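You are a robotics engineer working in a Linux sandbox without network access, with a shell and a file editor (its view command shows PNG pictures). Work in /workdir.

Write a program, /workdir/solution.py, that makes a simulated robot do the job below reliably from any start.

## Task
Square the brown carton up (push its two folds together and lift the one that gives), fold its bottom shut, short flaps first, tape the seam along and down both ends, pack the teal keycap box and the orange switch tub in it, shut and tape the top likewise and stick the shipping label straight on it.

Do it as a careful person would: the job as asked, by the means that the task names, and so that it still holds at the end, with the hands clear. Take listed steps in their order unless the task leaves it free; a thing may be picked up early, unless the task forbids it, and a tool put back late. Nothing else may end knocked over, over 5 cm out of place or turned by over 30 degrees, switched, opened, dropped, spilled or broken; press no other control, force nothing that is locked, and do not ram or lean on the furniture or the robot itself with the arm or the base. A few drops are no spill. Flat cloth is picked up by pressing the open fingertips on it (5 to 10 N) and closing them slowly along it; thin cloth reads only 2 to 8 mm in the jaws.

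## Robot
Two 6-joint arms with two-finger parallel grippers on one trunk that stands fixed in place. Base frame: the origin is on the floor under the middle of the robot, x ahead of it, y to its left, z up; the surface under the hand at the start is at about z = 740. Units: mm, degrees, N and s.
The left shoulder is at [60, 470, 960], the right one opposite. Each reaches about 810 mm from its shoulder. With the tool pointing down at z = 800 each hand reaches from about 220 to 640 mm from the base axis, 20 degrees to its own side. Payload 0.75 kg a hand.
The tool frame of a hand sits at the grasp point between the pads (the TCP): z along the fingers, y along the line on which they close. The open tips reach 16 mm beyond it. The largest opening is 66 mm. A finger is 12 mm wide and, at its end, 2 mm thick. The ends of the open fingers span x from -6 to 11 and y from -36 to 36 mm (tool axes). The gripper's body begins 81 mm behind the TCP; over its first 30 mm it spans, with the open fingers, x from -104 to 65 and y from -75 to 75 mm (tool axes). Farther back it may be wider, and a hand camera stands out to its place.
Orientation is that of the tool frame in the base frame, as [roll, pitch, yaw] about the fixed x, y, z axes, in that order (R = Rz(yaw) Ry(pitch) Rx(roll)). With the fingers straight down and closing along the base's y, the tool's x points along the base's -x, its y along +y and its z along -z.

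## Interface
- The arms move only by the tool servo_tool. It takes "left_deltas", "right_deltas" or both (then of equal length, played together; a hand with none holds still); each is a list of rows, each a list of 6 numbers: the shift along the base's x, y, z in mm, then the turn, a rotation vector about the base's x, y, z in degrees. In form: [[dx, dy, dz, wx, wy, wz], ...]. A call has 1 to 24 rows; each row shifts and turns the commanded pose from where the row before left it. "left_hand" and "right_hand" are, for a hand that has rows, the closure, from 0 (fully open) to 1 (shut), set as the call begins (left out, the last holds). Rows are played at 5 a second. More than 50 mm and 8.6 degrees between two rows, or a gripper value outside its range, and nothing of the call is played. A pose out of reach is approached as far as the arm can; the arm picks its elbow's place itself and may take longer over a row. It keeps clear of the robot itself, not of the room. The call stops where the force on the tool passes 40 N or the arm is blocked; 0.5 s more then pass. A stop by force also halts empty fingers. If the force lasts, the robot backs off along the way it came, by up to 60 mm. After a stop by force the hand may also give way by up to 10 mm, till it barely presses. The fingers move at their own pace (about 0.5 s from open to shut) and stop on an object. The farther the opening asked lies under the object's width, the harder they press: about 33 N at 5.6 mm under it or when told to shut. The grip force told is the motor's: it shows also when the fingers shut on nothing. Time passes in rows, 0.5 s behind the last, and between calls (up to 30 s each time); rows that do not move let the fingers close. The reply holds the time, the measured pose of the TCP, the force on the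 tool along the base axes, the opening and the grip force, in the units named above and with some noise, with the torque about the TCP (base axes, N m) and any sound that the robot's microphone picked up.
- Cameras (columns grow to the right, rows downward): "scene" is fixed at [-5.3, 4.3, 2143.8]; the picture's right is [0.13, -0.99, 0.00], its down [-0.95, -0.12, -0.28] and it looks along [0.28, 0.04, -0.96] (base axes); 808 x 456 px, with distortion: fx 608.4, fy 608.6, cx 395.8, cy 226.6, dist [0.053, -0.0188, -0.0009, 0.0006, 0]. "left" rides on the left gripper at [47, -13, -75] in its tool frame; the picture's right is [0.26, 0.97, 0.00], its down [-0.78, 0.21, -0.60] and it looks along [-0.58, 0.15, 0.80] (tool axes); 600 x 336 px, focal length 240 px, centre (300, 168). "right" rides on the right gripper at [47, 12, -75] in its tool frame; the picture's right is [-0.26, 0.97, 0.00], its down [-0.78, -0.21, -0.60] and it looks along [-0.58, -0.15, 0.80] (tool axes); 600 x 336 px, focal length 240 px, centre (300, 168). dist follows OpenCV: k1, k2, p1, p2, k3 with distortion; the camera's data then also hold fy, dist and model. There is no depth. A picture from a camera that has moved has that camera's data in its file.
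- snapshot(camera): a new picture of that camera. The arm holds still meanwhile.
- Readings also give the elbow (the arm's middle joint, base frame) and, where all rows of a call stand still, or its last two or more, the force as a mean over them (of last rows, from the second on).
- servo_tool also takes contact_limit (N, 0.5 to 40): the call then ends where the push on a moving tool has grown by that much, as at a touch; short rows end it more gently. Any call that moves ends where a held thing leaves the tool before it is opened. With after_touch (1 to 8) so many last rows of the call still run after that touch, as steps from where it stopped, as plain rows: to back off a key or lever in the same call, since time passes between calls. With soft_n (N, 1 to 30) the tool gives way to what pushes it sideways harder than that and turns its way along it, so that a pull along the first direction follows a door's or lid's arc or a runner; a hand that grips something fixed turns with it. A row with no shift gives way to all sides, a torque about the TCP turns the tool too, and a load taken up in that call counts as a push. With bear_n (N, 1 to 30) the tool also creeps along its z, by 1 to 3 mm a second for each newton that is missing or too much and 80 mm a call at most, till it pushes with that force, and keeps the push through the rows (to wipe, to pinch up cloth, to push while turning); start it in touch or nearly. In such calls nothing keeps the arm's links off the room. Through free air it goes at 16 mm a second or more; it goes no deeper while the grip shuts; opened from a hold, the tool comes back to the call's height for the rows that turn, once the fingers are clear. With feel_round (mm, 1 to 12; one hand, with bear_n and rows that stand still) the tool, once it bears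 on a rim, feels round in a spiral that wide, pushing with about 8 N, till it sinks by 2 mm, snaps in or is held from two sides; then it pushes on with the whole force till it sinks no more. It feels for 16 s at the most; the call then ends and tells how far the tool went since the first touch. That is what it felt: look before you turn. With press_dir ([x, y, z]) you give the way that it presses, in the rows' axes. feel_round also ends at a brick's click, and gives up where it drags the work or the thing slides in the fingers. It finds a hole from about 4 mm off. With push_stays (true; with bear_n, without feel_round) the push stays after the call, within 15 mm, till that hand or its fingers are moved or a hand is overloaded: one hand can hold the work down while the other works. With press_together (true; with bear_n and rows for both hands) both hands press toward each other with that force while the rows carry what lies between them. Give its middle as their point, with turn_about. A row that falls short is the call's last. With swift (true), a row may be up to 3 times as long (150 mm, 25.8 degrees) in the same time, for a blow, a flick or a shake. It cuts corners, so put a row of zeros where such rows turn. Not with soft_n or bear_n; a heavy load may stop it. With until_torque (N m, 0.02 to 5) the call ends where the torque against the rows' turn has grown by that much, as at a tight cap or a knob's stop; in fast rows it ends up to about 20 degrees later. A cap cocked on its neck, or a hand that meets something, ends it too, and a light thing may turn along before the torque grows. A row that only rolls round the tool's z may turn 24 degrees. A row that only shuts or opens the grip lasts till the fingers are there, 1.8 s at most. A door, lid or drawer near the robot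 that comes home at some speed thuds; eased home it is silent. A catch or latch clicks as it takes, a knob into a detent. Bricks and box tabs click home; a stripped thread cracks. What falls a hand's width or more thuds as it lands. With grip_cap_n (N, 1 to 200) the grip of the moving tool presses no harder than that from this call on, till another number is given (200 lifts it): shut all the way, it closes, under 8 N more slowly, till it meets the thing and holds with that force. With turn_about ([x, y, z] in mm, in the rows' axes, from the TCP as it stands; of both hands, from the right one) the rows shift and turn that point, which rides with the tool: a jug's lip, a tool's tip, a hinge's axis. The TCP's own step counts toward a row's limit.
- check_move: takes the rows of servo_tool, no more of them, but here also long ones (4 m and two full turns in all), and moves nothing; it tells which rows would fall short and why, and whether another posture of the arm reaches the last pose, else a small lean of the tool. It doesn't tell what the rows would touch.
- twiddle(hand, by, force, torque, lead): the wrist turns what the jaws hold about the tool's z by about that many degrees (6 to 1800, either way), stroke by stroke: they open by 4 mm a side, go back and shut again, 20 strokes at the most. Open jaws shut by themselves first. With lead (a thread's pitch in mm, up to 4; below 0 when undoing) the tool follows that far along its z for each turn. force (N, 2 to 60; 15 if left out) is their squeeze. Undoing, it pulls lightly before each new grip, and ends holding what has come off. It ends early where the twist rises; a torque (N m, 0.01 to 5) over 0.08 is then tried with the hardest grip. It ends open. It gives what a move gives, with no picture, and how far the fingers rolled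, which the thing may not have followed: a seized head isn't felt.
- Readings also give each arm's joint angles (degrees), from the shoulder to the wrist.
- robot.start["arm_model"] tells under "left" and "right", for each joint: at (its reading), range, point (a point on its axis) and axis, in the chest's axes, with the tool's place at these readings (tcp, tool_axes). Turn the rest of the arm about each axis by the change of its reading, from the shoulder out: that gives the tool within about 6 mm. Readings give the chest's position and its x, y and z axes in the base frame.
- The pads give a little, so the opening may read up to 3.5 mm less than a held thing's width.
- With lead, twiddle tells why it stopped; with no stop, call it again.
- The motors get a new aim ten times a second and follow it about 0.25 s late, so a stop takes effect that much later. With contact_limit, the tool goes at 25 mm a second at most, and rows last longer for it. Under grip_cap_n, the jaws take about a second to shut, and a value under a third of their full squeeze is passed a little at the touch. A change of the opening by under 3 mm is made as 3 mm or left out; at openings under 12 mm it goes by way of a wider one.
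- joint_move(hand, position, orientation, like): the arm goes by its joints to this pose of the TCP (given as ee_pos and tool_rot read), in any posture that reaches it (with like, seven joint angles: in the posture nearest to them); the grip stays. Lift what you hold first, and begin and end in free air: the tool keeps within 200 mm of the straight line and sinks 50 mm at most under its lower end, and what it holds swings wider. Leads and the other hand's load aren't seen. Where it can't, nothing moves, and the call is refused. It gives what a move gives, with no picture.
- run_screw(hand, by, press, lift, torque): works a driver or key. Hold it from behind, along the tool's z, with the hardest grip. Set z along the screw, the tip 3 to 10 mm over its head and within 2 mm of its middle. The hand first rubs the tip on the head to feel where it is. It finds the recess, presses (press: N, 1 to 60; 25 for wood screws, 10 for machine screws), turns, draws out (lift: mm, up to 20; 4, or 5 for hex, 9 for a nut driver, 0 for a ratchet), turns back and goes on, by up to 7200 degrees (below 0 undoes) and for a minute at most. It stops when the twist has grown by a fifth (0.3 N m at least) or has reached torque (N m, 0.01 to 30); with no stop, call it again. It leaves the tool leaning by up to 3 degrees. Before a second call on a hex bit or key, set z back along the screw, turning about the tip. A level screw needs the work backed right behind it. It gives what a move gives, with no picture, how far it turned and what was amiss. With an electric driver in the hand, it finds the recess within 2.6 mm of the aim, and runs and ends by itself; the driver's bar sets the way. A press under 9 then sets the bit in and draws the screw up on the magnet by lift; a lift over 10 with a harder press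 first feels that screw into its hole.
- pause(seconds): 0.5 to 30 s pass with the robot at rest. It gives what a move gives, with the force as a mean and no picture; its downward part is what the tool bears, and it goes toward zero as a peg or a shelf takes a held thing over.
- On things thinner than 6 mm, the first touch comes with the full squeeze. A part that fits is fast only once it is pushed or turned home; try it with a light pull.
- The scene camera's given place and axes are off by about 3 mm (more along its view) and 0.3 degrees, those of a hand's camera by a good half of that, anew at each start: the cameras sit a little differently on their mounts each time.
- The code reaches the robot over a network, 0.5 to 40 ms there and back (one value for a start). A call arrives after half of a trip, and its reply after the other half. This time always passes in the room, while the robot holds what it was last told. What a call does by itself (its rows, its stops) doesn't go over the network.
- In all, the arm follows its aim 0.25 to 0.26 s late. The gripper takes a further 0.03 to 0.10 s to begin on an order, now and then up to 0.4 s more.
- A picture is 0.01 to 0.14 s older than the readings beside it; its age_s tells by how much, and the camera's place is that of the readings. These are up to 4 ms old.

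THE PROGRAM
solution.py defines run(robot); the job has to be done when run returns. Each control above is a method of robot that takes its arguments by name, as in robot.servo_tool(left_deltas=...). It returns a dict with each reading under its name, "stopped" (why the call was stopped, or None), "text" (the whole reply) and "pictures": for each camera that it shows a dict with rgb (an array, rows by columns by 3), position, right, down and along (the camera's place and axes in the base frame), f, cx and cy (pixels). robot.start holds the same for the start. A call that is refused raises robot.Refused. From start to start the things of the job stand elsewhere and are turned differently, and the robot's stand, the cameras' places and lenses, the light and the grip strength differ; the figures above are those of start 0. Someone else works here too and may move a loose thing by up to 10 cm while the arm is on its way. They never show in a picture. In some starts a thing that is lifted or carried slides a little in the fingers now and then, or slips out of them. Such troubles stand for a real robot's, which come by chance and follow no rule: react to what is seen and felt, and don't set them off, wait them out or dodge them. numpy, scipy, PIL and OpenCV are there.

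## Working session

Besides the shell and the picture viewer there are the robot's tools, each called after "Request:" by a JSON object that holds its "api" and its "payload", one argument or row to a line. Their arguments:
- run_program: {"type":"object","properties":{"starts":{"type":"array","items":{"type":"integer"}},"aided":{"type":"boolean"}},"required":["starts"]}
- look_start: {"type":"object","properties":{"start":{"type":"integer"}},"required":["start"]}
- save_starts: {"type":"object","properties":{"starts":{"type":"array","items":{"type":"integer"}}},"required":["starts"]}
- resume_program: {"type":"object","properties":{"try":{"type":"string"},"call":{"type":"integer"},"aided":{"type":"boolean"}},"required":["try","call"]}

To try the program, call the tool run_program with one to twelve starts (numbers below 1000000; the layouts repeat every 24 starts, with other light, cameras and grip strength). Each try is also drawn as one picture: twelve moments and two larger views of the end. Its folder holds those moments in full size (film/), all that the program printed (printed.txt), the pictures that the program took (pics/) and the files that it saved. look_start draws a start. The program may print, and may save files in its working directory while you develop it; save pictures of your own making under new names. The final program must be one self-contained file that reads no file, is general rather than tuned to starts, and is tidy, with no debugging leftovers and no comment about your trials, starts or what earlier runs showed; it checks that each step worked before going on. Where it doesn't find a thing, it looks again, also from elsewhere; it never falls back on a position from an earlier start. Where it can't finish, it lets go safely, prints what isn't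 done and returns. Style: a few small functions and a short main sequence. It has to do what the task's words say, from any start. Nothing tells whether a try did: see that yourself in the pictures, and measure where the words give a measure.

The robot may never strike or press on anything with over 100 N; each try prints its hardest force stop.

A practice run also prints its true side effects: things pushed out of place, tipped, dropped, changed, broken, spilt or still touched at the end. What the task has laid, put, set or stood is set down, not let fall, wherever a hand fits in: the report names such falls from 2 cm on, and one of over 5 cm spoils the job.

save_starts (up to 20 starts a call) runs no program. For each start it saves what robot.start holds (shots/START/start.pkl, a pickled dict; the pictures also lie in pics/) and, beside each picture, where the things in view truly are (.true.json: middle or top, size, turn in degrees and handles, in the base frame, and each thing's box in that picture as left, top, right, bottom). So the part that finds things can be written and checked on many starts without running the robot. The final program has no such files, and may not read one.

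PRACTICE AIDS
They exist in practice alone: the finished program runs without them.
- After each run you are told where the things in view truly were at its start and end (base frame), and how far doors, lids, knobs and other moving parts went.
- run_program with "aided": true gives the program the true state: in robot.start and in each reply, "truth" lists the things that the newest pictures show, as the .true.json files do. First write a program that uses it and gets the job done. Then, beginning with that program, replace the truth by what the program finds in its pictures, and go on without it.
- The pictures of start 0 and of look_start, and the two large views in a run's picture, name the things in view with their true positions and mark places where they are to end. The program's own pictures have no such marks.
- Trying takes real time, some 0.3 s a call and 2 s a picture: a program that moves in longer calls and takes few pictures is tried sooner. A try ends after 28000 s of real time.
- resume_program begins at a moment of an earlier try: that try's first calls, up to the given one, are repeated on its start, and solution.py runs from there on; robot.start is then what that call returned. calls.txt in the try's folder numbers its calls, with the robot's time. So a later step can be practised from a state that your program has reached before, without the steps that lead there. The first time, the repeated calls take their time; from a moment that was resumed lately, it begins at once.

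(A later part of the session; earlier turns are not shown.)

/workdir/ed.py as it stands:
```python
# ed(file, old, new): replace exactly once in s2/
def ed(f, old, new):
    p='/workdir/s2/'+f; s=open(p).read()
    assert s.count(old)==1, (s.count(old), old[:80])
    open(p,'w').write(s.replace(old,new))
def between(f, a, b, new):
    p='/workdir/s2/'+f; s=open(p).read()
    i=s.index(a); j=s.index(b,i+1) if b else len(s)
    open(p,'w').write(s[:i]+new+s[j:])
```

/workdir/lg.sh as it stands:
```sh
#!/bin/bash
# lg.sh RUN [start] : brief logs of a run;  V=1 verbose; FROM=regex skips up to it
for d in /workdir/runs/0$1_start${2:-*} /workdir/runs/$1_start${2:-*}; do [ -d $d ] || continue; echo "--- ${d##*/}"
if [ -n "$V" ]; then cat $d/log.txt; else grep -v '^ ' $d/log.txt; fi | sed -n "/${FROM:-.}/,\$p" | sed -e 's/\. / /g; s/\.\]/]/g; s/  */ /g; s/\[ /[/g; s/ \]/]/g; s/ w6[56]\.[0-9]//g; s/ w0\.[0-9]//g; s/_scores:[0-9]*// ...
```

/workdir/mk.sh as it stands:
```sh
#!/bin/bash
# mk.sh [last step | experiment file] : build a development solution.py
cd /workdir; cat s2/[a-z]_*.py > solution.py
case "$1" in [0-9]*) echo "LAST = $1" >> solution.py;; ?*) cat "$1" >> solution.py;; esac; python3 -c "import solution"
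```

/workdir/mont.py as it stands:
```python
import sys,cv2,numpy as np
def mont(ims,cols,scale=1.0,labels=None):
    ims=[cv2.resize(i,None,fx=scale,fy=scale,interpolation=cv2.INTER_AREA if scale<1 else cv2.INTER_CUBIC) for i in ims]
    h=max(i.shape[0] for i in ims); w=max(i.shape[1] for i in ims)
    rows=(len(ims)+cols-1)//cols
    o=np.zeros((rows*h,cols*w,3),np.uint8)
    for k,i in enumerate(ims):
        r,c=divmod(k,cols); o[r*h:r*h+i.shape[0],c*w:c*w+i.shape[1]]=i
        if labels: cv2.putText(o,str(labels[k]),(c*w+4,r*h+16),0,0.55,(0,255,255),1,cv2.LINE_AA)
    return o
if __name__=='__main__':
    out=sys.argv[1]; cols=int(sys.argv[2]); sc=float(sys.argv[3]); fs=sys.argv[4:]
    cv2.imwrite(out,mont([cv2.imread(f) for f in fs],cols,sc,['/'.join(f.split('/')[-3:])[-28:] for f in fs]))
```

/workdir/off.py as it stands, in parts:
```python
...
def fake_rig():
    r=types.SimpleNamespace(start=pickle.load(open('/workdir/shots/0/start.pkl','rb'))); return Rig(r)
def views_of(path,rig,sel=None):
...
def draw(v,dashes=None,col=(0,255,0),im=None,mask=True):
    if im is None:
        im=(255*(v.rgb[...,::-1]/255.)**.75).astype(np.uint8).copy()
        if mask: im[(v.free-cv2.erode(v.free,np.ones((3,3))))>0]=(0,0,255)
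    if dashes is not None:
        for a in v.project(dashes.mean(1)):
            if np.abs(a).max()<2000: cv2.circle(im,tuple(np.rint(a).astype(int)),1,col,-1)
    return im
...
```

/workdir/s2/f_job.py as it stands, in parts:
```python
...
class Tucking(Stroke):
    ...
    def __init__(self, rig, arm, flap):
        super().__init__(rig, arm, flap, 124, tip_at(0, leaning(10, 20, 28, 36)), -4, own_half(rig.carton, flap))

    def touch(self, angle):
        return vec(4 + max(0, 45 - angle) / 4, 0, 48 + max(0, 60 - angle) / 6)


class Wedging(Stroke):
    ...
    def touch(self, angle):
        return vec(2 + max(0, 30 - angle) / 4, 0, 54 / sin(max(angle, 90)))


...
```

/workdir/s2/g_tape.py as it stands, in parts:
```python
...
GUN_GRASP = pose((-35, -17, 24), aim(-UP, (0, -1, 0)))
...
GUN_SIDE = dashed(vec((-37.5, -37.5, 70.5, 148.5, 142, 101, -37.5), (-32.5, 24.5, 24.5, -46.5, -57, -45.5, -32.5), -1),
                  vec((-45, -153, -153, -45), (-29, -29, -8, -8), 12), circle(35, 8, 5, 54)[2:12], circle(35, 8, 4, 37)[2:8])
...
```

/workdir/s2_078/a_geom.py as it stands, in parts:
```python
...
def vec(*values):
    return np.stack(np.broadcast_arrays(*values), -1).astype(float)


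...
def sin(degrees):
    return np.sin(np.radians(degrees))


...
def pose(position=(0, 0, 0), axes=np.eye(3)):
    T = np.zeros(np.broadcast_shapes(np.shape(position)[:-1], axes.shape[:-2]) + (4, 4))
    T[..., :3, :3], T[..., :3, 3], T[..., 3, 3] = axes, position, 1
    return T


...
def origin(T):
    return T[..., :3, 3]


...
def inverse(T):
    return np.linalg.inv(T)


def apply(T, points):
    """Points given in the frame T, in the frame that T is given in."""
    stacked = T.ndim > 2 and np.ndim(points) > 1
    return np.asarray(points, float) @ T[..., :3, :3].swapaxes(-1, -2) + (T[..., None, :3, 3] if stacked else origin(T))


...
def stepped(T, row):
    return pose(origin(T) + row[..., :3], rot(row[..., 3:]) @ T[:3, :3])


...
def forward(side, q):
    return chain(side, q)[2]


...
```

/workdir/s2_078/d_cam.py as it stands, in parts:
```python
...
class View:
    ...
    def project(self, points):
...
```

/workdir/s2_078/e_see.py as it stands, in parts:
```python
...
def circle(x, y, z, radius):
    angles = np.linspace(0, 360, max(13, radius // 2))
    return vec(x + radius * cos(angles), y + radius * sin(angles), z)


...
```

```bash
cd /workdir; V=1 W=170 ./lg.sh 82 | sed -E 's/ (lw|rw)=[-0-9]+//g'
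```

```text
--- 082_start3
resumed /workdir/runs/081_start3/state_304.60.pkl 304.6
 plan tuck_short_flaps:1614 l 12
 plan tuck_short_flaps:1614 r 18
 #205 push_flaps:1533 l[431 275 1019] e[0 -1 -2] F[-5 3 -1] bw=95 lbf=41
 #206 push_flaps:1533 r[352 19 1021] e[1 1 -3] F[0 -2 1] bw=95 lbf=41
 #207 push_flaps:1534 l[430 275 970] e[-1 1 1] F[0 0 2] r[354 20 971] e[2 1 -3] F[1 0 3] bw=95 lbf=41
 #208 push_flaps:1536 l[425 258 954] e[1 0 2] F[1 2 6] bw=97 fbf=-4 lbf=47
 #209 push_flaps:1536 l[423 249 943] e[2 -2 3] F[1 1 7] bw=95 fbf=-5 lbf=59
 #210 push_flaps:1536 l[421 246 932] e[1 -1 4] F[1 0 8] bw=93 lbf=72
 #211 push_flaps:1536 l[420 245 917] e[0 -1 4] F[1 0 7] bw=92 lbf=88
 #212 push_flaps:1536 l[419 246 902] e[0 0 3] F[1 0 6] bw=92 lbf=106
 #213 push_flaps:1536 r[365 52 971] e[0 1 -1] F[-4 -11 0] bw=92 lbf=108
 #214 push_flaps:1536 r[378 77 957] e[3 -1 0] F[-6 -15 1] bw=92 lbf=106
 #215 push_flaps:1536 r[382 91 941] e[3 1 4] F[-4 -11 4] bw=92 lbf=106
 #216 push_flaps:1536 r[384 99 925] e[3 5 10] F[1 0 9] bw=92 lbf=106
 #217 push_flaps:1536 r[384 99 921] e[5 10 29] F[5 7 15] bw=92 lbf=106
TROUBLE fold_flaps a flap is stuck #217 [('tuck_short_flaps', 1614), ('push_flaps', 1536)]
 #218 withdraw:1043 l[419 248 898] e[-1 3 -1] F[0 0 4] bw=92 lbf=106
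 #219 withdraw:1044 l[422 256 966] e[-1 0 -2] F[0 0 -4] bw=92 lbf=62
 #220 withdraw:1044 r[360 59 956] e[1 2 -3] F[5 9 0] bw=92 lbf=62
TROUBLE run a flap is stuck #220 [('tuck_short_flaps', 1614), ('push_flaps', 1536)]
 #221 PIC 0 scene
 #222 PIC 1 left
 #223 PIC 2 right
```

```bash
cd /workdir; cat sh.py; python3 sh.py 82_3 -3:
```

```text
# sh.py RUN_START indices [cols scale] : montage of a run's pictures; env M=1 draws the carton known at the next picture; Z zooms the scene
import os
from off import *
a=sys.argv[1:]; n,s=a[0].split('_'); d='runs/%03d_start%s'%(int(n),s); P=pickle.load(open(d+'/dump.pkl','rb'))['pics']
idx=eval('list(range(len(P)))[%s]'%a[1]) if ':' in a[1] else eval('[%s]'%a[1])
cols=int(a[2]) if len(a)>2 else 3; sc=float(a[3]) if len(a)>3 else .9; o=[]; rig=fake_rig()
for i,v in zip(idx,views_of(d,rig,idx)):
    dashes=None
    if os.environ.get('M'):
        nxt=next((p['carton'] for p in P[i+1:] if p['carton'] and p['call']>P[i]['call']+3),P[-1]['carton']); top,p=nxt
        dashes=Carton(level(*p[:3]),top).model(p[None])[0][0]
    im=draw(v,dashes,mask=False)
    if v.name=='scene':
        c=v.project(vec(400,60,860)); k=v.focal[0]/norm(origin(v.pose)-[400,60,860])*float(os.environ.get('Z',1.5))
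        im=cv2.warpAffine(im,np.array([[k,0,c[0]-300*k],[0,k,c[1]-168*k]]),(600,336),flags=cv2.INTER_CUBIC|cv2.WARP_INVERSE_MAP)
    o.append(im)
cv2.imwrite('v/a.png',mont(o,cols,sc,['%d %s #%d'%(i%len(P),P[i]['cam'],P[i]['call']) for i in idx]))
```

View /workdir/v/a.png

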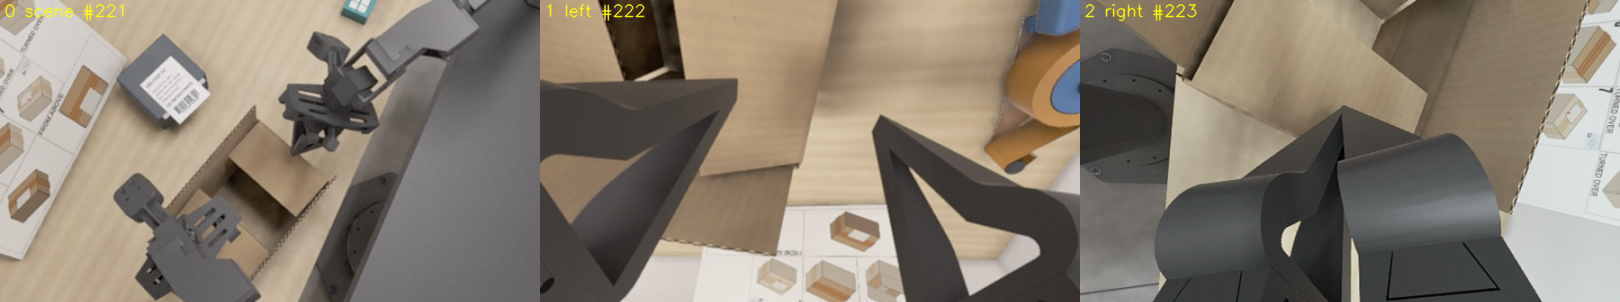

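```bash
cd /workdir; sed -i 's/super().__init__(rig, arm, flap, 124, tip_at/super().__init__(rig, arm, flap, 110, tip_at/' s2/f_job.py; ./mk.sh 6; echo "TRIES = 1" >> solution.py
```

```text
(no output)
```

Request:
{"api": "resume_program", "payload": {
  "try": "081_start4",
  "call": 260,
  "aided": true
}}

```text
start 4: the program ran to its end; ended at 712 s after 182 calls; force stops 0; side effects: none; picture: runs/083_start4/film.png
truly, at the start (base frame, mm): teal keycap box middle [411.0, -232.0, 756.0], turned -144.0 degrees; brown carton inside top [414.0, 258.0, 818.0], turned -54.0 degrees; orange switch tub middle [457.0, -50.0, 771.0], turned 177.0 degrees; shipping label middle [634.0, -122.0, 815.0], turned -101.0 degrees; brown carton left bottom flap middle [363.0, 259.0, 748.0], turned to 0.0 degrees (shut 90.0, open 0.0); brown carton left wall middle [428.0, 306.0, 748.0], turned to 2.0 degrees (shut 90.0, open 0.0); brown carton front bottom flap middle [378.0, 232.0, 742.0], turned to 0.0 degrees (shut 90.0, open 0.0); brown carton left top flap middle [493.0, 353.0, 748.0], turned to 0.0 degrees (shut 90.0, open 0.0); brown carton front top flap middle [513.0, 331.0, 742.0], turned to 0.0 degrees (shut 90.0, open 0.0); brown carton back bottom flap middle [466.0, 111.0, 751.0], turned to 0.0 degrees (shut 90.0, open 0.0); brown carton back wall middle [534.0, 160.0, 751.0], turned to 178.0 degrees (shut 90.0, open 0.0); brown carton back top flap middle [602.0, 209.0, 751.0], turned to 0.0 degrees (shut 90.0, open 0.0); blue tape gun middle [504.0, 537.0, 769.0], turned 11.0 degrees
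truly, at the end (base frame, mm): brown carton middle [374.0, 80.0, 861.0], turned -163.0 degrees; teal keycap box middle [419.0, -338.0, 756.0], turned 179.0 degrees; brown carton inside top [396.0, 7.0, 901.0], turned -163.0 degrees; orange switch tub middle [580.0, -338.0, 771.0], turned 135.0 degrees; shipping label middle [634.0, -122.0, 815.0], turned -101.0 degrees; brown carton left bottom flap middle [458.0, 28.0, 903.0], turned to 89.9 degrees (shut 90.0, open 0.0); brown carton front bottom flap middle [385.0, 44.0, 907.0], turned to 90.1 degrees (shut 90.0, open 0.0); brown carton left wall middle [495.0, 38.0, 861.0], turned to 87.4 degrees (shut 90.0, open 0.0); brown carton right bottom flap middle [328.0, -16.0, 903.0], turned to 89.9 degrees (shut 90.0, open 0.0); brown carton right wall middle [291.0, -26.0, 861.0], turned to 87.4 degrees (shut 90.0, open 0.0); brown carton back bottom flap middle [402.0, -32.0, 907.0], turned to 90.2 degrees (shut 90.0, open 0.0); brown carton left top flap middle [495.0, 38.0, 782.0], turned to 0.3 degrees (shut 90.0, open 0.0); brown carton back wall middle [413.0, -68.0, 861.0], turned to 92.6 degrees (shut 90.0, open 0.0); brown carton front top flap middle [374.0, 80.0, 778.0], turned to 0.9 degrees (shut 90.0, open 0.0); brown carton right top flap middle [291.0, -26.0, 782.0], turned to -0.0 degrees (shut 90.0, open 0.0); carton leaflet middle [832.0, 179.0, 873.0], turned -86.0 degrees
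truly, parts that move: brown carton left bottom flap turns from 90 (shut) to 0 (open) degrees: 0 at the start, 0 to 109.1 on the way, 89.9 at the end; brown carton left wall turns from 90 (shut) to 0 (open) degrees: 2 at the start, 2 to 92.2 on the way, 87.4 at the end; brown carton front bottom flap turns from 90 (shut) to 0 (open) degrees: 0 at the start, -6.4 to 90.3 on the way, 90.1 at the end; brown carton left top flap turns from 90 (shut) to 0 (open) degrees: 0 at the start, 0 to 0.5 on the way, 0.3 at the end; brown carton front top flap turns from 90 (shut) to 0 (open) degrees: 0 at the start, -0.8 to 3.8 on the way, 0.9 at the end; brown carton back bottom flap turns from 90 (shut) to 0 (open) degrees: 0 at the start, -0.6 to 90.3 on the way, 90.2 at the end; brown carton back wall turns from 90 (shut) to 0 (open) degrees: 178 at the start, 87.8 to 178 on the way, 92.6 at the end; brown carton back top flap turns from 90 (shut) to 0 (open) degrees: 0 at the start, -1.8 to 1.3 on the way, 0.4 at the end
```

```bash
cd /workdir; V=1 W=150 ./lg.sh 83 | sed -E 's/ (lw|rw)=[-0-9]+//g' | grep -v 'PIC\|views_of\| route' | head -90
```

```text
--- 083_start4
resumed /workdir/runs/081_start4/state_417.20.pkl 417.2
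 plan tuck_short_flaps:1614 l 13
 plan tuck_short_flaps:1614 r 19
 #261 push_flaps:1533 l[470 256 1023] e[-3 0 1] F[-8 4 -2] bw=96 lbf=40
 #262 push_flaps:1533 r[394 0 1027] e[0 1 0] F[1 1 2] bw=96 lbf=40
 #263 push_flaps:1534 l[472 257 971] e[0 2 1] F[0 0 2] r[396 0 977] e[2 0 1] F[0 0 3] bw=96 lbf=40
 #264 push_flaps:1536 l[464 238 956] e[-1 1 3] F[1 1 6] bw=97 fbf=-4 lbf=43
 #265 push_flaps:1536 l[461 230 947] e[-1 0 5] F[1 1 9] bw=97 fbf=-6 lbf=55
 #266 push_flaps:1536 l[460 224 934] e[0 -1 5] F[2 0 9] bw=93 fbf=-3 lbf=70
 #267 push_flaps:1536 l[459 223 919] e[-1 -1 4] F[1 -1 7] bw=92 lbf=88
 #268 push_flaps:1536 l[459 224 903] e[0 1 4] F[0 -1 7] bw=92 lbf=106
 #269 push_flaps:1536 r[410 29 976] e[3 -2 1] F[-8 -12 0] bw=92 lbf=108
 #270 push_flaps:1536 r[422 51 964] e[5 -4 1] F[-9 -17 0] bw=92 lbf=105
 #271 push_flaps:1536 r[428 66 951] e[6 -2 6] F[-8 -14 2] bw=92 lbf=105
 #272 push_flaps:1536 r[431 76 938] e[6 2 12] F[-5 -8 5] bw=92 lbf=106
 #273 push_flaps:1536 r[431 78 926] e[6 4 21] F[7 10 12] bw=92 lbf=106
 #274 push_flaps:1537 bw=92 lbf=106
 #275 push_flaps:1537 l[465 242 1015] e[-1 0 2] F[0 0 -2] r[419 57 1013] e[0 0 -1] F[-9 -14 -4] bw=92 lbf=76
carton #281 P0 q0.35 [438 160 75 3 76 -3 42 -2] 
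 plan tuck_short_flaps:1614 l 13
 plan tuck_short_flaps:1614 r 19
 #282 push_flaps:1533 l[467 270 1020] e[-2 1 2] F[-8 3 -2] C357,182,-105 bw=92 lbf=76 rbf=42
 #283 push_flaps:1533 r[414 63 1023] e[-1 1 2] F[-8 -12 -3] C357,182,-105 bw=92 lbf=76 rbf=42
 #284 push_flaps:1534 l[468 269 966] e[-1 2 0] F[0 1 3] r[417 65 971] e[2 1 1] F[1 1 2] C357,182,-105 bw=92 lbf=76 rbf=42
 #285 push_flaps:1536 l[462 251 947] e[-2 -1 -1] F[1 0 3] C357,182,-105 bw=92 lbf=76 rbf=42
 #286 push_flaps:1536 l[460 246 936] e[-3 -1 -1] F[1 0 2] C357,182,-105 bw=92 lbf=76 rbf=42
 #287 push_flaps:1536 l[461 244 927] e[-1 1 2] F[1 0 5] C358,182,-105 bw=92 lbf=80 rbf=42
 #288 push_flaps:1536 l[461 244 914] e[0 1 2] F[1 0 6] C358,183,-105 bw=92 lbf=93 rbf=41
 #289 push_flaps:1536 l[461 244 902] e[0 2 3] F[1 0 6] C357,182,-105 bw=92 lbf=106 rbf=41
 #290 push_flaps:1536 r[424 79 953] e[3 -1 1] F[-7 -13 -1] C358,182,-105 bw=92 lbf=108 rbf=47
 #291 push_flaps:1536 r[426 87 943] e[3 0 1] F[-8 -11 0] C358,182,-105 bw=92 lbf=108 rbf=61
 #292 push_flaps:1536 r[427 91 932] e[3 0 3] F[-5 -9 2] C358,182,-105 bw=92 lbf=108 rbf=75
 #293 push_flaps:1536 r[429 94 922] e[4 1 5] F[1 2 7] C358,183,-105 bw=92 lbf=108 rbf=87
 #294 push_flaps:1536 r[427 93 910] e[3 2 6] F[1 4 6] C358,183,-105 bw=92 lbf=109 rbf=102
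 #295 push_flaps:1537 C358,183,-105 bw=92 lbf=109 rbf=103
 #296 push_flaps:1537 l[466 261 1014] e[-1 0 0] F[0 0 -2] r[421 74 1011] e[2 0 -2] F[0 0 -4] C358,184,-106 bw=92 lbf=64 rbf=81
carton #302 P3 q0.35 [439 162 74 3 64 -2 80 -3] 
site taping [406 5] 23 [15, 16, 20, 16, 10, 20] score -1 here -1009
 plan swivel:1649 l 18
 #303 swivel:1650 l[360 188 1016] e[-2 1 1] F[1 0 2] w40.0 C358,184,-106 bw=92 lbf=64 rbf=81
 #304 swivel:1651 l[362 186 946] e[-2 0 0] F[0 0 2] w40.0 C358,184,-106 bw=92 lbf=64 rbf=81
 #305 swivel:1652 l[362 186 945] e[-2 0 0] F[0 -1 4] w2.6 C357,184,-106 bw=92 lbf=64 rbf=81
 #306 swivel:1653 l[378 80 946] e[-1 2 0] F[-6 8 -1] w2.6 C371,78,-157 bw=93 lbf=64 rbf=68
 #307 swivel:1654 l[377 80 945] e[-1 1 0] F[0 -1 0] w29.6 C370,78,-157 bw=93 lbf=64 rbf=68
 #308 swivel:1655 l[376 81 1016] e[-1 0 1] F[1 0 -2] w29.6 C370,78,-157 bw=93 lbf=64 rbf=68
carton #314 P6 q0.34 [405 8 24 4 67 -1 69 0] 
site taping [405.1 7.6] 24 [14, 15, 20, 16, 9, 20] score -1 here -1
 plan crease_long_flaps:1597 r 10
 plan lead_long_flap:1565 l 7
 #315 lead_long_flap:1568 l[467 52 1011] e[0 1 1] F[-8 10 -3] C370,78,-157 bw=93 lbf=64 rbf=68
 #316 lead_long_flap:1568 r[399 -123 1027] e[35 -35 12] F[4 7 1] w56.0 C370,78,-157 bw=93 lbf=64 rbf=68
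 #317 lead_long_flap:1568 r[366 -88 1014] e[1 0 0] F[3 7 0] w56.0 C370,78,-157 bw=93 lbf=64 rbf=68
 #318 lead_long_flap:1569 r[365 -89 1016] e[1 -1 1] F[0 -1 -4] w56.0 C370,78,-157 bw=93 lbf=64 rbf=68
 #319 lead_long_flap:1569 r[365 -88 1014] e[1 0 -1] F[-2 -6 -1] w56.0 C370,78,-157 bw=93 lbf=64 rbf=68
 #320 lead_long_flap:1570 l[452 48 935] e[2 3 2] F[7 -9 1] r[364 -86 943] e[0 1 0] F[0 1 3] w56.0 C370,78,-157 bw=93 lbf=70 rbf=68
 #321 lead_long_flap:1570 l[449 45 923] e[3 1 9] F[1 -1 8] r[366 -89 929] e[0 3 4] F[0 2 4] w56.2 C370,76,-157 bw=92 lbf=86 rbf=76
 #322 lead_long_flap:1572 r[366 -85 929] e[2 1 6] F[-2 -6 5] w55.5 C370,77,-157 bw=92 lbf=92 rbf=86
 #323 lead_long_flap:1573 r[364 -84 926] e[0 2 3] F[-1 -3 2] w4.8 C370,78,-160 bbf=12 bw=91 lbf=95 rbf=81
 #324 lead_long_flap:1576 r[363 -81 925] e[3 -2 7] F[0 -5 2] w4.7 C369,78,-160 bbf=20 bw=90 lbf=96 rbf=82
 #325 lead_long_flap:1576 r[362 -79 924] e[1 1 6] F[0 -5 3] w4.8 C368,77,-160 bbf=29 bw=89 lbf=98 rbf=82
 #326 lead_long_flap:1576 r[360 -77 922] e[0 3 4] F[0 -5 2] w4.8 C367,76,-161 bbf=38 bw=88 lbf=99 rbf=83
 #327 lead_long_flap:1577 l[444 43 1018] e[-3 -1 -2] F[-7 8 -3] C367,77,-160 bbf=38 bw=88 lbf=87 rbf=84
 plan press_flat:1583 l 19
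 #328 press_flat:1584 l[382 148 1016] e[-2 -1 0] F[6 -6 0] C367,77,-160 bbf=38 bw=88 lbf=87 rbf=84
 #329 press_flat:1585 l[384 147 967] e[-1 0 2] F[0 0 2] C367,77,-160 bbf=38 bw=88 lbf=87 rbf=84
 #330 press_flat:1586 l[396 123 967] e[-1 2 1] F[-6 8 -1] C369,76,-161 bbf=38 bw=88 fbf=3 lbf=87 rbf=84
 #331 press_flat:1586 l[408 107 963] e[4 6 4] F[-6 11 2] C377,71,-163 bbf=39 bw=88 fbf=13 lbf=87 rbf=84
 #332 press_flat:1586 l[417 90 955] e[5 3 9] F[-4 8 6] C380,71,-163 bbf=40 bw=89 fbf=34 lbf=86 rbf=85
 #333 press_flat:1586 l[421 77 939] e[5 0 12] F[-1 2 7] C379,72,-163 bbf=40 bw=90 fbf=57 lbf=87 rbf=87
 #334 press_flat:1586 l[421 75 914] e[5 0 8] F[2 -2 8] C377,78,-162 bbf=40 bw=91 fbf=86 ftf=3 lbf=89 rbf=89
 #335 crease_long_flaps:1600 r[363 -86 928] e[-1 2 1] F[2 8 0] w38.1 C376,82,-163 bbf=20 bw=90 fbf=90 ftf=3 lbf=89 rbf=89
 #336 crease_long_flaps:1601 r[276 -81 973] e[-1 -1 -1] F[0 -1 -4] w38.2 C376,82,-163 bbf=20 bw=90 fbf=90 ftf=3 lbf=89 rbf=89
 plan press_flat:1583 r 19
 #337 press_flat:1584 r[393 -99 1036] e[-77 -12 15] F[-5 -7 -2] C376,82,-163 bbf=20 bw=90 fbf=90 ftf=3 lbf=89 rbf=89
 #338 press_flat:1584 r[472 -87 1021] e[3 0 0] F[-7 -6 -3] C376,81,-163 bbf=20 bw=90 fbf=90 ftf=3 lbf=89 rbf=89
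 #339 press_flat:1585 r[473 -87 970] e[4 -2 0] F[1 1 2] C376,81,-163 bbf=20 bw=90 fbf=90 ftf=3 lbf=89 rbf=89
 #340 press_flat:1586 r[464 -66 960] e[4 -3 0] F[-6 -10 0] C376,81,-163 bbf=31 bw=90 fbf=90 ftf=3 lbf=89 rbf=89
 #341 press_flat:1586 r[460 -56 953] e[7 -5 2] F[-4 -11 2] C376,82,-163 bbf=43 bw=90 fbf=90 ftf=3 lbf=90 rbf=90
 #342 press_flat:1586 r[458 -46 941] e[8 -4 3] F[0 -5 6] C376,82,-163 bbf=59 bw=90 fbf=90 ftf=3 lbf=90 rbf=90
 #343 press_flat:1586 r[456 -41 928] e[8 -4 5] F[2 0 7] C376,82,-163 bbf=74 bw=90 fbf=90 ftf=3 lbf=90 rbf=90
 #344 press_flat:1586 r[455 -39 913] e[8 -3 6] F[1 0 9] C376,82,-163 bbf=90 bw=90 fbf=90 ftf=3 lbf=90 rbf=90
 #345 crease_long_flaps:1604 C376,82,-163 bbf=90 bw=90 fbf=90 ftf=3 lbf=90 rbf=90
 #346 crease_long_flaps:1604 l[406 101 1014] e[0 2 1] F[0 0 -4] r[461 -63 1013] e[3 -2 0] F[0 0 -4] C374,83,-163 bbf=46 bw=91 fbf=52 lbf=88 rbf=
carton #352 P9 q0.36 [402 10 17 2 83 53 84 48] 
 #353 stage:2222 C374,83,-163 bbf=46 bw=91 fbf=52 lbf=88 rbf=88
== fold_flaps call 353 t 557 cpu 14 grip 20.4 MB 552
site taping [406 5] 23 [15, 16, 20, 16, 10, 20] score -1 here -8
 #354 park:663 r[279 -571 1004] e[1 0 -1] F[5 0 1] C374,83,-163 bbf=46 bw=91 fbf=52 lbf=88 rbf=88
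 #355 grasp_gun:1729 l[478 516 890] e[-1 1 1] F[1 0 2] C374,83,-163 
```

```bash
cd /workdir; cat > /tmp/e.py <<'EOF'
from ed import *
ed('f_job.py', "return vec(4 + max(0, 45 - angle) / 4, 0, 48 + max(0, 60 - angle) / 6)", "return vec(4 + max(0, 45 - angle) / 5, 0, 57)")
ed('f_job.py', "54 / sin(max(angle, 90))", "57 / sin(max(angle, 90))")
EOF
python3 /tmp/e.py; cat tp.sh; ./tp.sh 83; FROM='== fold' ./lg.sh 83;  python3 sh.py 83_4 -3:
```

```text
#!/bin/bash
# tp.sh RUN [start]: roller path and sounds
for d in /workdir/runs/0$1_start${2:-*} /workdir/runs/$1_start${2:-*}; do [ -d $d ] || continue; echo "--- ${d##*/}"; grep "^ roller\|heard\|^gun \|^seam\|^tape" $d/log.txt | sed -E "s/^ #.*heard: ([a-z, ]*).*/<\1>/; s/ roller \(([^)]*)\)/(\1)/; s/\. / /g; s/\.\]/]/g; s/  +/ /g; s/\[ /[/g; s/, /,/g; s/\] -?[0-9]+$/]/; s/\) \[/)[/; s/rip/r/g" | tr '\n' ' ' | sed 's/gun q/\ngun q/g; s/ tape /\ntape /g'; echo; done
--- 083_start4

gun q0.44 [1.6 2 -4.9 1.5 -9 0.1] true [8.6 -0 -0.7] roller err [-1.7 -2.3 3.9] seam [0 -0.6 -0.1] 0.37 height 1 (-140,20,-8)[-140 3 15] (-130,-42,-8)[-131 3 -45] <r> (-118,-42,-10)[-119 -4 -39] (-118,-20,-15)[-107 -2 -14] (-117,0,-20)[-105 -4 11] (-113,11,-22)[-103 -3 18] (-101,13,-22)[-96 -3 16] (-93,6,-21)[-101 -6 13] <snap,r> (-75,9,0)[-80 -1 11] <r,r> (-25,10,9)[-23 -1 11] <r> (40,10,10)[41 -0 11] <r> (85,10,11)[84 -0 11] <r> (100,10,22)[105 1 10] (115,8,42)[125 5 -4] (125,-4,57)[122 0 -4] (124,-20,60)[123 -0 -13] <r> (119,-20,60)[120 0 -12] (119,-50,58)[121 -4 -14] (119,-50,42)[122 -7 -11] (119,-50,36)[122 -8 -10] (119,-50,30)[122 -9 -8] (150,-50,35)[149 -5 -24] <snap> (160,90,10)[160 -1 90]
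tape [73 -1 10 55 56 55 55 55 50 38 31 44 49 1] [0.3 0.3 0.7 0.2 0.2] 
--- 083_start4
```

View /workdir/v/a.png

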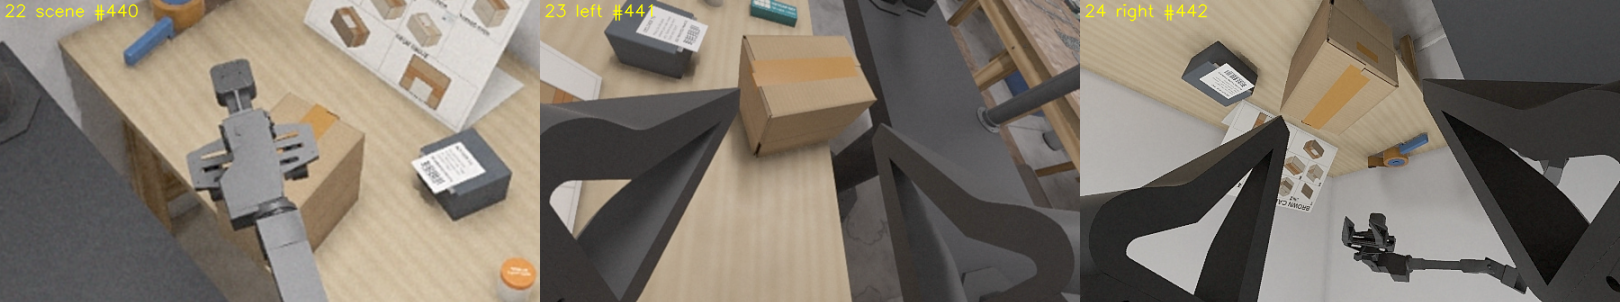

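```bash
cd /workdir; V=1 W=200 FROM='^seam' ./lg.sh 83 | sed -E 's/ (lw|rw|bw|lbf|rbf|ftf|fbf|bbf)=[-0-9]+//g' | grep -v 'PIC\|views_of\| route' | head -56; grep -n "def note" -A28 s2/z_dev.py | cut -c1-260
```

```text
--- 083_start4
seam [0 -0.6 -0.1] 0.37 height 1
 #387 run_tape:1835 l[213 -57 1093] e[0 1 -5] F[-1 0 0] w21.9 slip[9 0 -1] C374,82,-162
 roller (-140, 20, -8) [-140 3 15] -8
 #388 run_tape:1835 l[221 -54 1033] e[-2 1 -3] F[-1 0 -1] w21.9 slip[9 1 -1] C374,82,-162
 roller (-130, -42, -8) [-131 3 -45] -8
 #389 run_tape:1837 l[223 -55 1036] e[0 -1 0] F[-3 6 -3] w21.9 slip[9 1 -1] C374,82,-162
 #390 run_tape:1840 l[227 -55 1037] e[-1 -2 3] F[-4 2 0] w21.9 slip[9 0 -1] ['heard: rip'] C374,82,-162
 roller (-118, -42, -10) [-119 -4 -39] -10
 #391 run_tape:1845 l[222 -57 1053] e[7 0 3] F[-1 -2 -10] w23.0 slip[9 0 -1] C374,82,-162
 roller (-118, -20, -15) [-107 -2 -14] -17
 #392 run_tape:1845 l[210 -61 1070] e[7 0 8] F[0 0 -9] w23.1 slip[10 0 -2] C374,82,-162
 roller (-117, 0, -20) [-105 -4 11] -22
 #393 run_tape:1846 l[209 -61 1075] e[8 0 5] F[0 0 -9] w22.0 slip[13 -3 -1] C374,82,-162
 roller (-113, 11, -22) [-103 -3 18] -23
 #394 run_tape:1846 l[217 -59 1074] e[4 -1 3] F[0 -1 -8] w21.9 slip[13 -3 -1] C374,82,-162
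 roller (-101, 13, -22) [-96 -3 16] -22
 #395 run_tape:1846 l[218 -58 1075] e[-5 -3 9] F[-2 -4 6] w22.2 slip[12 -3 -1] C374,82,-162
 roller (-93, 6, -21) [-101 -6 13] -20
 #396 run_tape:1848 r[433 22 986] e[-4 4 1] F[0 0 -3] w55.8 slip[12 -3 -1] C374,81,-162
 #397 run_tape:1849 r[487 -141 986] e[1 2 1] F[8 6 1] w55.8 slip[12 -3 -1] C374,81,-162
 #398 run_tape:1851 l[296 -33 1096] e[-3 -1 2] F[-4 4 2] w22.8 slip[11 -2 -2] ['heard: snap, rip'] C374,81,-162
 roller (-75, 9, 0) [-80 -1 11] 1
 #399 run_tape:1851 l[371 -10 1100] e[-2 0 1] F[-5 3 4] w22.8 slip[11 -2 -2] ['heard: rip, rip'] C374,81,-162
 roller (-25, 10, 9) [-23 -1 11] 8
 #400 run_tape:1851 l[437 9 1099] e[-1 0 1] F[-6 2 5] w21.8 slip[9 0 -1] ['heard: rip'] C374,81,-162
 roller (40, 10, 10) [41 -0 11] 9
 #401 run_tape:1851 l[482 23 1100] e[-2 0 1] F[-7 3 4] w21.9 slip[9 1 -1] ['heard: rip'] C374,81,-162
 roller (85, 10, 11) [84 -0 11] 10
 plan press:1815 r 19
 #402 press:1817 r[362 -46 963] e[3 0 -1] F[2 1 3] slip[9 1 -1] C375,81,-162
 #403 press:1819 r[362 -46 936] e[2 0 0] F[1 1 3] slip[9 1 -1] C375,81,-162
 #404 press:1820 r[360 -47 924] e[0 -1 0] F[-1 0 13] slip[9 1 -1] C374,82,-162
 #405 run_tape:1854 l[530 38 1096] e[-1 1 1] F[-9 3 2] w21.9 slip[8 1 -1] ['heard: rip'] C374,83,-162
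 roller (100, 10, 22) [105 1 10] 20
 #406 run_tape:1854 l[603 62 1064] e[2 3 -8] F[-14 5 -4] w21.9 slip[8 0 -2] C374,83,-162
 roller (115, 8, 42) [125 5 -4] 40
 #407 run_tape:1854 l[644 70 1031] e[-3 -2 0] F[-17 5 -3] w21.9 slip[8 -1 -2] C374,83,-162
 roller (125, -4, 57) [122 0 -4] 57
 #408 run_tape:1854 l[651 74 1015] e[-1 0 7] F[-14 4 -1] w21.9 slip[8 -1 -2] C374,84,-162
 roller (124, -20, 60) [123 -0 -13] 60
 #409 run_tape:1854 l[650 76 1014] e[3 4 6] F[23 -5 -5] w22.0 slip[7 0 -1] ['heard: rip'] C374,84,-162
 roller (119, -20, 60) [120 0 -12] 61
 #410 run_tape:1854 l[648 77 1015] e[5 6 32] F[20 -3 3] w22.0 slip[6 1 -1] C374,84,-162
 roller (119, -50, 58) [121 -4 -14] 60
 #411 run_tape:1856 l[611 66 1051] e[6 7 37] F[15 -2 6] w22.0 slip[5 2 0] C374,84,-162
 roller (119, -50, 42) [122 -7 -11] 44
 #412 run_tape:1856 l[594 61 1062] e[5 6 39] F[14 -1 7] w22.0 slip[4 2 0] C373,84,-162
 roller (119, -50, 36) [122 -8 -10] 37
 #413 run_tape:1856 l[577 55 1071] e[4 5 42] F[12 -1 8] w21.9 slip[4 2 -1] C373,84,-162
 roller (119, -50, 30) [122 -9 -8] 31
cut: 
 #414 run_tape:1858 l[618 67 1049] e[2 4 25] F[-11 5 4] w24.3 slip[6 1 -1] C374,83,-162
 roller (150, -50, 35) [149 -5 -24] 36
 #415 run_tape:1858 l[553 43 1179] e[0 -1 0] F[1 0 -8] w22.4 slip[8 -3 -2] ['heard: snap'] C374,83,-162
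 roller (160, 90, 10) [160 -1 90] 10
17:def note(rig, r, args):
18-    arms = [a for a in rig.arms if a.name + '_deltas' in args or args.get('hand') == a.name]
19-    s = ' #%d %s ' % (D.calls, where())
20-    for a in arms: s += '%s%s e%s F%s w%.1f ' % (a.name[0], np.int32(origin(a.pose)), np.int32(np.rint(difference(a.target, a.pose)[:3])), np.int32(r[a.name + '_ft_force']), a.opening); D.grip = max(getattr(D, 'grip', 0), r[a.name + '_gripper_force'])
21-    for t in D.truth or []:
22-        if rig.left.weight and t['name'] == 'blue tape gun': s += 'slip%s ' % np.int32(np.rint(true_slip(rig, t)[0]))
23-    for t in D.truth or []:
24-        n = t['name']
25-        if 'centre' in t and n.split()[-1] in ('box', 'tub', 'gun', 'carton', 'feeder', 'wall'):
26-            if n in D.last and norm(np.subtract(t['centre'], D.last[n][0])) > 30 and abs(t['centre'][2] - D.last[n][0][2]) < 3 and not any(len(a.held) for a in rig.arms if norm(origin(a.pose) - t['centre']) < 120) and where().split(':')[0] not in ('slide_fl
27-                log('MOVED', n, D.last[n], t['centre'], '#%d' % D.calls, where(), [np.int32(origin(a.pose) - D.last[n][0]) for a in rig.arms]) if D.calls - D.last[n][1] < 4 and (not n.endswith('wall') or n.split()[-2] == 'back') else 0
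28-            D.last[n] = t['centre'], D.calls
29-    extra = [l for l in r['text'].split('\n') if not l.startswith(('left', 'right', 'chest', 't:', 'truth', 'stops so far', 'stopped in row'))]
30-    log(s, ('STOP ' + r['stopped'][:120]) if r['stopped'] else '', extra or '', tstate())
31-def keep(rig, v):
32-    D.pics.append(dict(cam=v.name, rgb=cv2.imencode('.jpg', v.rgb, [cv2.IMWRITE_JPEG_QUALITY, 97, cv2.IMWRITE_JPEG_SAMPLING_FACTOR, cv2.IMWRITE_JPEG_SAMPLING_FACTOR_444])[1], pose=v.pose, focal=v.focal, centre=v.centre, dist=v.dist, where=where(),
33-        q={a.name: a.q + a.offsets for a in rig.arms}, opening={a.name: a.opening for a in rig.arms}, truth=D.truth, call=D.calls, gauge=D.gauge, carton=rig.carton and (rig.carton.top, rig.carton.state()), view=v if len(D.pics) < 19 else None))
34-    log(' #%d PIC %d %s' % (D.calls, len(D.pics) - 1, v.name))
35-def plan_note(arm, scores): log(' ' * int(scores.max() > 3) + 'plan', where(), arm.name[0], round(scores.max()))
36-def route_note(arm, way, margin):
37-    if margin < 0 or len(way) > 1: log(' ' * int(margin >= 0) + 'route', where(), arm.name[0], len(way), round(margin))
38-def site_note(rig, sites, score, cost, needs, but):
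39-    i = score.argmax(); log('site', where(), origin(sites[i])[:2], round(yaw_of(sites[i])), 'margins', [round(margins(rig, a, sites[i] @ c, but=but, **d).max()) for a, c, d in needs], 'score', round(score[i]), 'here', round(score[0]))
40-def trouble_note(step, trouble): log('TROUBLE', step.__name__, str(trouble)[:95], '#%d' % D.calls, [(f.name, f.lineno) for f in traceback.extract_tb(trouble.__traceback__) if f.name not in SKIP][-2:])
41-def true_place(T, name):
42-    if name == FLAT: t = T['brown carton inside']; return level(*t['top'][:2], t['yaw']) @ pose((75, 40, 0))
43-    t = T[{KEYCAPS: 'teal keycap box', TUB: 'orange switch tub', GUN: 'blue tape gun', LABEL: 'shipping label'}[name]]
44-    return level(*t['centre'][:2], t['yaw'] + 90 * (name == LABEL))
45-def find_note(rig, name, match, guess, found, quality):
```

```bash
cd /workdir; cat off.py | head -40; V=1 ./lg.sh 83 | grep PIC | tail -16; ls runs/083_start4 runs/083_start4/film runs/083_start4/pics | head -60; ls ex v | head -80
```

```text
# offline helpers on the new sources
import pickle,glob,sys,time,types
for f in sorted(glob.glob('/workdir/s2/[a-x]_*.py')): exec(compile(open(f).read(),f,'exec'))
from mont import mont
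np.set_printoptions(suppress=True, linewidth=200, precision=1)
log=print
def note(*a): pass
keep=plan_note=route_note=find_note=carton_note=note
def fake_rig():
    r=types.SimpleNamespace(start=pickle.load(open('/workdir/shots/0/start.pkl','rb'))); return Rig(r)
def views_of(path,rig,sel=None):
    out=[]; P=pickle.load(open(path if path.endswith('pkl') else path+'/dump.pkl','rb'))['pics']
    for p in (P if sel is None else [P[i] for i in sel]):
        v=View.__new__(View); v.pose,v.focal,v.centre,v.dist,v.name=p['pose'],p['focal'],p['centre'],p['dist'],p['cam']
        v.rgb=p['rgb'] if p['rgb'].ndim==3 else cv2.imdecode(p['rgb'],1)
        v.arm={'left':rig.left,'right':rig.right}.get(v.name); v.truth=p['truth']; v.cache={}; v.call=p['call']; v.extra=p
        for a in rig.arms: a.q=p['q'][a.name] if 'q' in p else joints(a.side,p['tools'][a.name]); a.opening=p['opening'][a.name]
        if '066' in path and len(out)<19:
            for a,(o,m) in zip(rig.arms,pickle.load(open(path+'/cal.pkl','rb'))[0]): a.q=a.q+o
        v.free=v.free_of_arms(rig); out.append(v)
    return out
def draw(v,dashes=None,col=(0,255,0),im=None,mask=True):
    if im is None:
        im=(255*(v.rgb[...,::-1]/255.)**.75).astype(np.uint8).copy()
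        if mask: im[(v.free-cv2.erode(v.free,np.ones((3,3))))>0]=(0,0,255)
    if dashes is not None:
        for a in v.project(dashes.mean(1)):
            if np.abs(a).max()<2000: cv2.circle(im,tuple(np.rint(a).astype(int)),1,col,-1)
    return im
def true_place(T,name):
    if name==FLAT: t=T['brown carton inside']; return level(*t['top'][:2],t['yaw'])@pose((75,40,0))
    t=T[{KEYCAPS:'teal keycap box',TUB:'orange switch tub',GUN:'blue tape gun',LABEL:'shipping label'}[name]]
    return level(*t['centre'][:2],t['yaw']+90*(name==LABEL))
 #350 PIC 9 scene
 #351 PIC 10 left
 #352 PIC 11 right
 #357 PIC 12 scene
 #358 PIC 13 left
 #373 PIC 14 scene
 #374 PIC 15 right
 #377 PIC 16 scene
 #378 PIC 17 right
 #386 PIC 18 right
 #433 PIC 19 scene
 #434 PIC 20 left
 #435 PIC 21 right
 #440 PIC 22 scene
 #441 PIC 23 left
 #442 PIC 24 right
runs/083_start4:
calls.txt
dump.pkl
film
film.png
log.txt
pics
printed.txt
solution.py
state_556.60.pkl

runs/083_start4/film:
00_0s.png
01_38s.png
02_68s.png
03_127s.png
04_181s.png
05_232s.png
06_323s.png
07_402s.png
08_514s.png
09_631s.png
10_703s.png
11_712s.png

runs/083_start4/pics:
317_scene.json
317_scene.png
318_left.json
318_left.png
319_right.json
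319_right.png
339_scene.json
339_scene.png
340_left.json
340_left.png
341_right.json
341_right.png
351_scene.json
351_scene.png
352_left.json
352_left.png
353_right.json
353_right.png
391_scene.json
391_scene.png
392_left.json
392_left.png
393_right.json
393_right.png
398_scene.json
398_scene.png
399_left.json
399_left.png
414_scene.json
414_scene.png
415_right.json
415_right.png
418_scene.json
418_scene.png
ex:
c0.py
catch.py
e1.py
e10.py
e11.py
e12.py
e13.py
e14.py
e15.py
e16.py
e17.py
e18.py
e19.py
e2.py
e20.py
e21.py
e22.py
e23.py
e24.py
e3.py
e4.py
e5.py
e6.py
e7.py
e8.py
e9.py
fric.py
g1.py
g2.py
gunlook.py
h1.py
lib.py
lib2.py
lib3.py
lib4.py
sq1.py

v:
a.png
b.png
```

```bash
cd /workdir; cat > /tmp/g.py <<'EOF'
from off import *
rig=fake_rig(); d='runs/083_start4'; vs=views_of(d,rig,[15,17]); o=[]
for v in vs:
    for a in rig.arms: a.q=v.extra['q'][a.name]
    T=forward(1,v.extra['q']['left']); 
    g=pose(origin(GUN_GRASP)+vec(1.6,2,-4.9)*[1,1,1], GUN_GRASP[:3,:3]); 
    G=stepped(GUN_GRASP, np.array([1.6,2,-4.9,1.5,-9,0.1])); gun=T@inverse(G)
    c=v.project(apply(gun,(110,-20,29))); k=0.22
    im=cv2.warpAffine(draw(v,mask=False),np.array([[k,0,c[0]-350*k],[0,k,c[1]-350*k]]),(700,700),flags=cv2.INTER_CUBIC|cv2.WARP_INVERSE_MAP)
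    for p in GUN_SIDE.mean(1):
        q=(v.project(apply(gun,p))-c)/k+350; cv2.circle(im,tuple(np.int32(q)),2,(0,255,0),-1)
    q=(v.project(apply(gun,(142,-51,0)))-c)/k+350; cv2.circle(im,tuple(np.int32(q)),3,(0,0,255),-1)
    o.append(im)
cv2.imwrite('v/a.png',np.hstack(o))
EOF
python3 /tmp/g.py 2>&1 | tail -3 || true; cp /tmp/g.py g_.py; python3 g_.py; cat ex/catch.py | head -40
```

```text
def run_tape(rig, grasp):
    (left, right), carton = rig.arms, rig.carton
    def lead(stations, step=6, swerve=0, roll=0):
        frame = carton.frame @ pose((-121, 0, -42), rot_z(swerve) @ rot_x(roll)) @ pose((121, 0, 42))
        for x, z, lean, forward_push, upward_push in stations:
            rig.move({left: pushing(frame, gun_pose(x, z, lean) @ grasp, forward_push, 0, upward_push)}, step=step)
            tape_note(rig, grasp, (x, z, lean, forward_push, swerve, roll))
    held = hold_flaps(rig)
    lead([(-140, 20, -6, 0, 0), (-130, -42, -6, 0, 0)], step=15)
    rig.settle(left); rig.heard = ""
    r = rig.ask("pause", seconds=.5); log('gripforce', r['left_gripper_force'])
    for lean in (-6, -16, -26, -36):
        lead([(-130, -42, lean, 0, 0)])
        for push in (2.5, 4.5):
            lead([(-118, -42, lean, push, 0)])
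            if "rip" in rig.heard: break
        View(rig, left); View(rig)
        r = rig.ask("pause", seconds=.5); log('gripforce', r['left_gripper_force'], [t for t in D.truth if 'gun' in t['name']])
        if "rip" in rig.heard: break
    log('caught', lean, push, rig.heard)
    raise Failed('end')

def experiment(rig):
    place = grasp_gun(rig); raise_gun(rig, place); run_tape(rig, measure_gun(rig))
```

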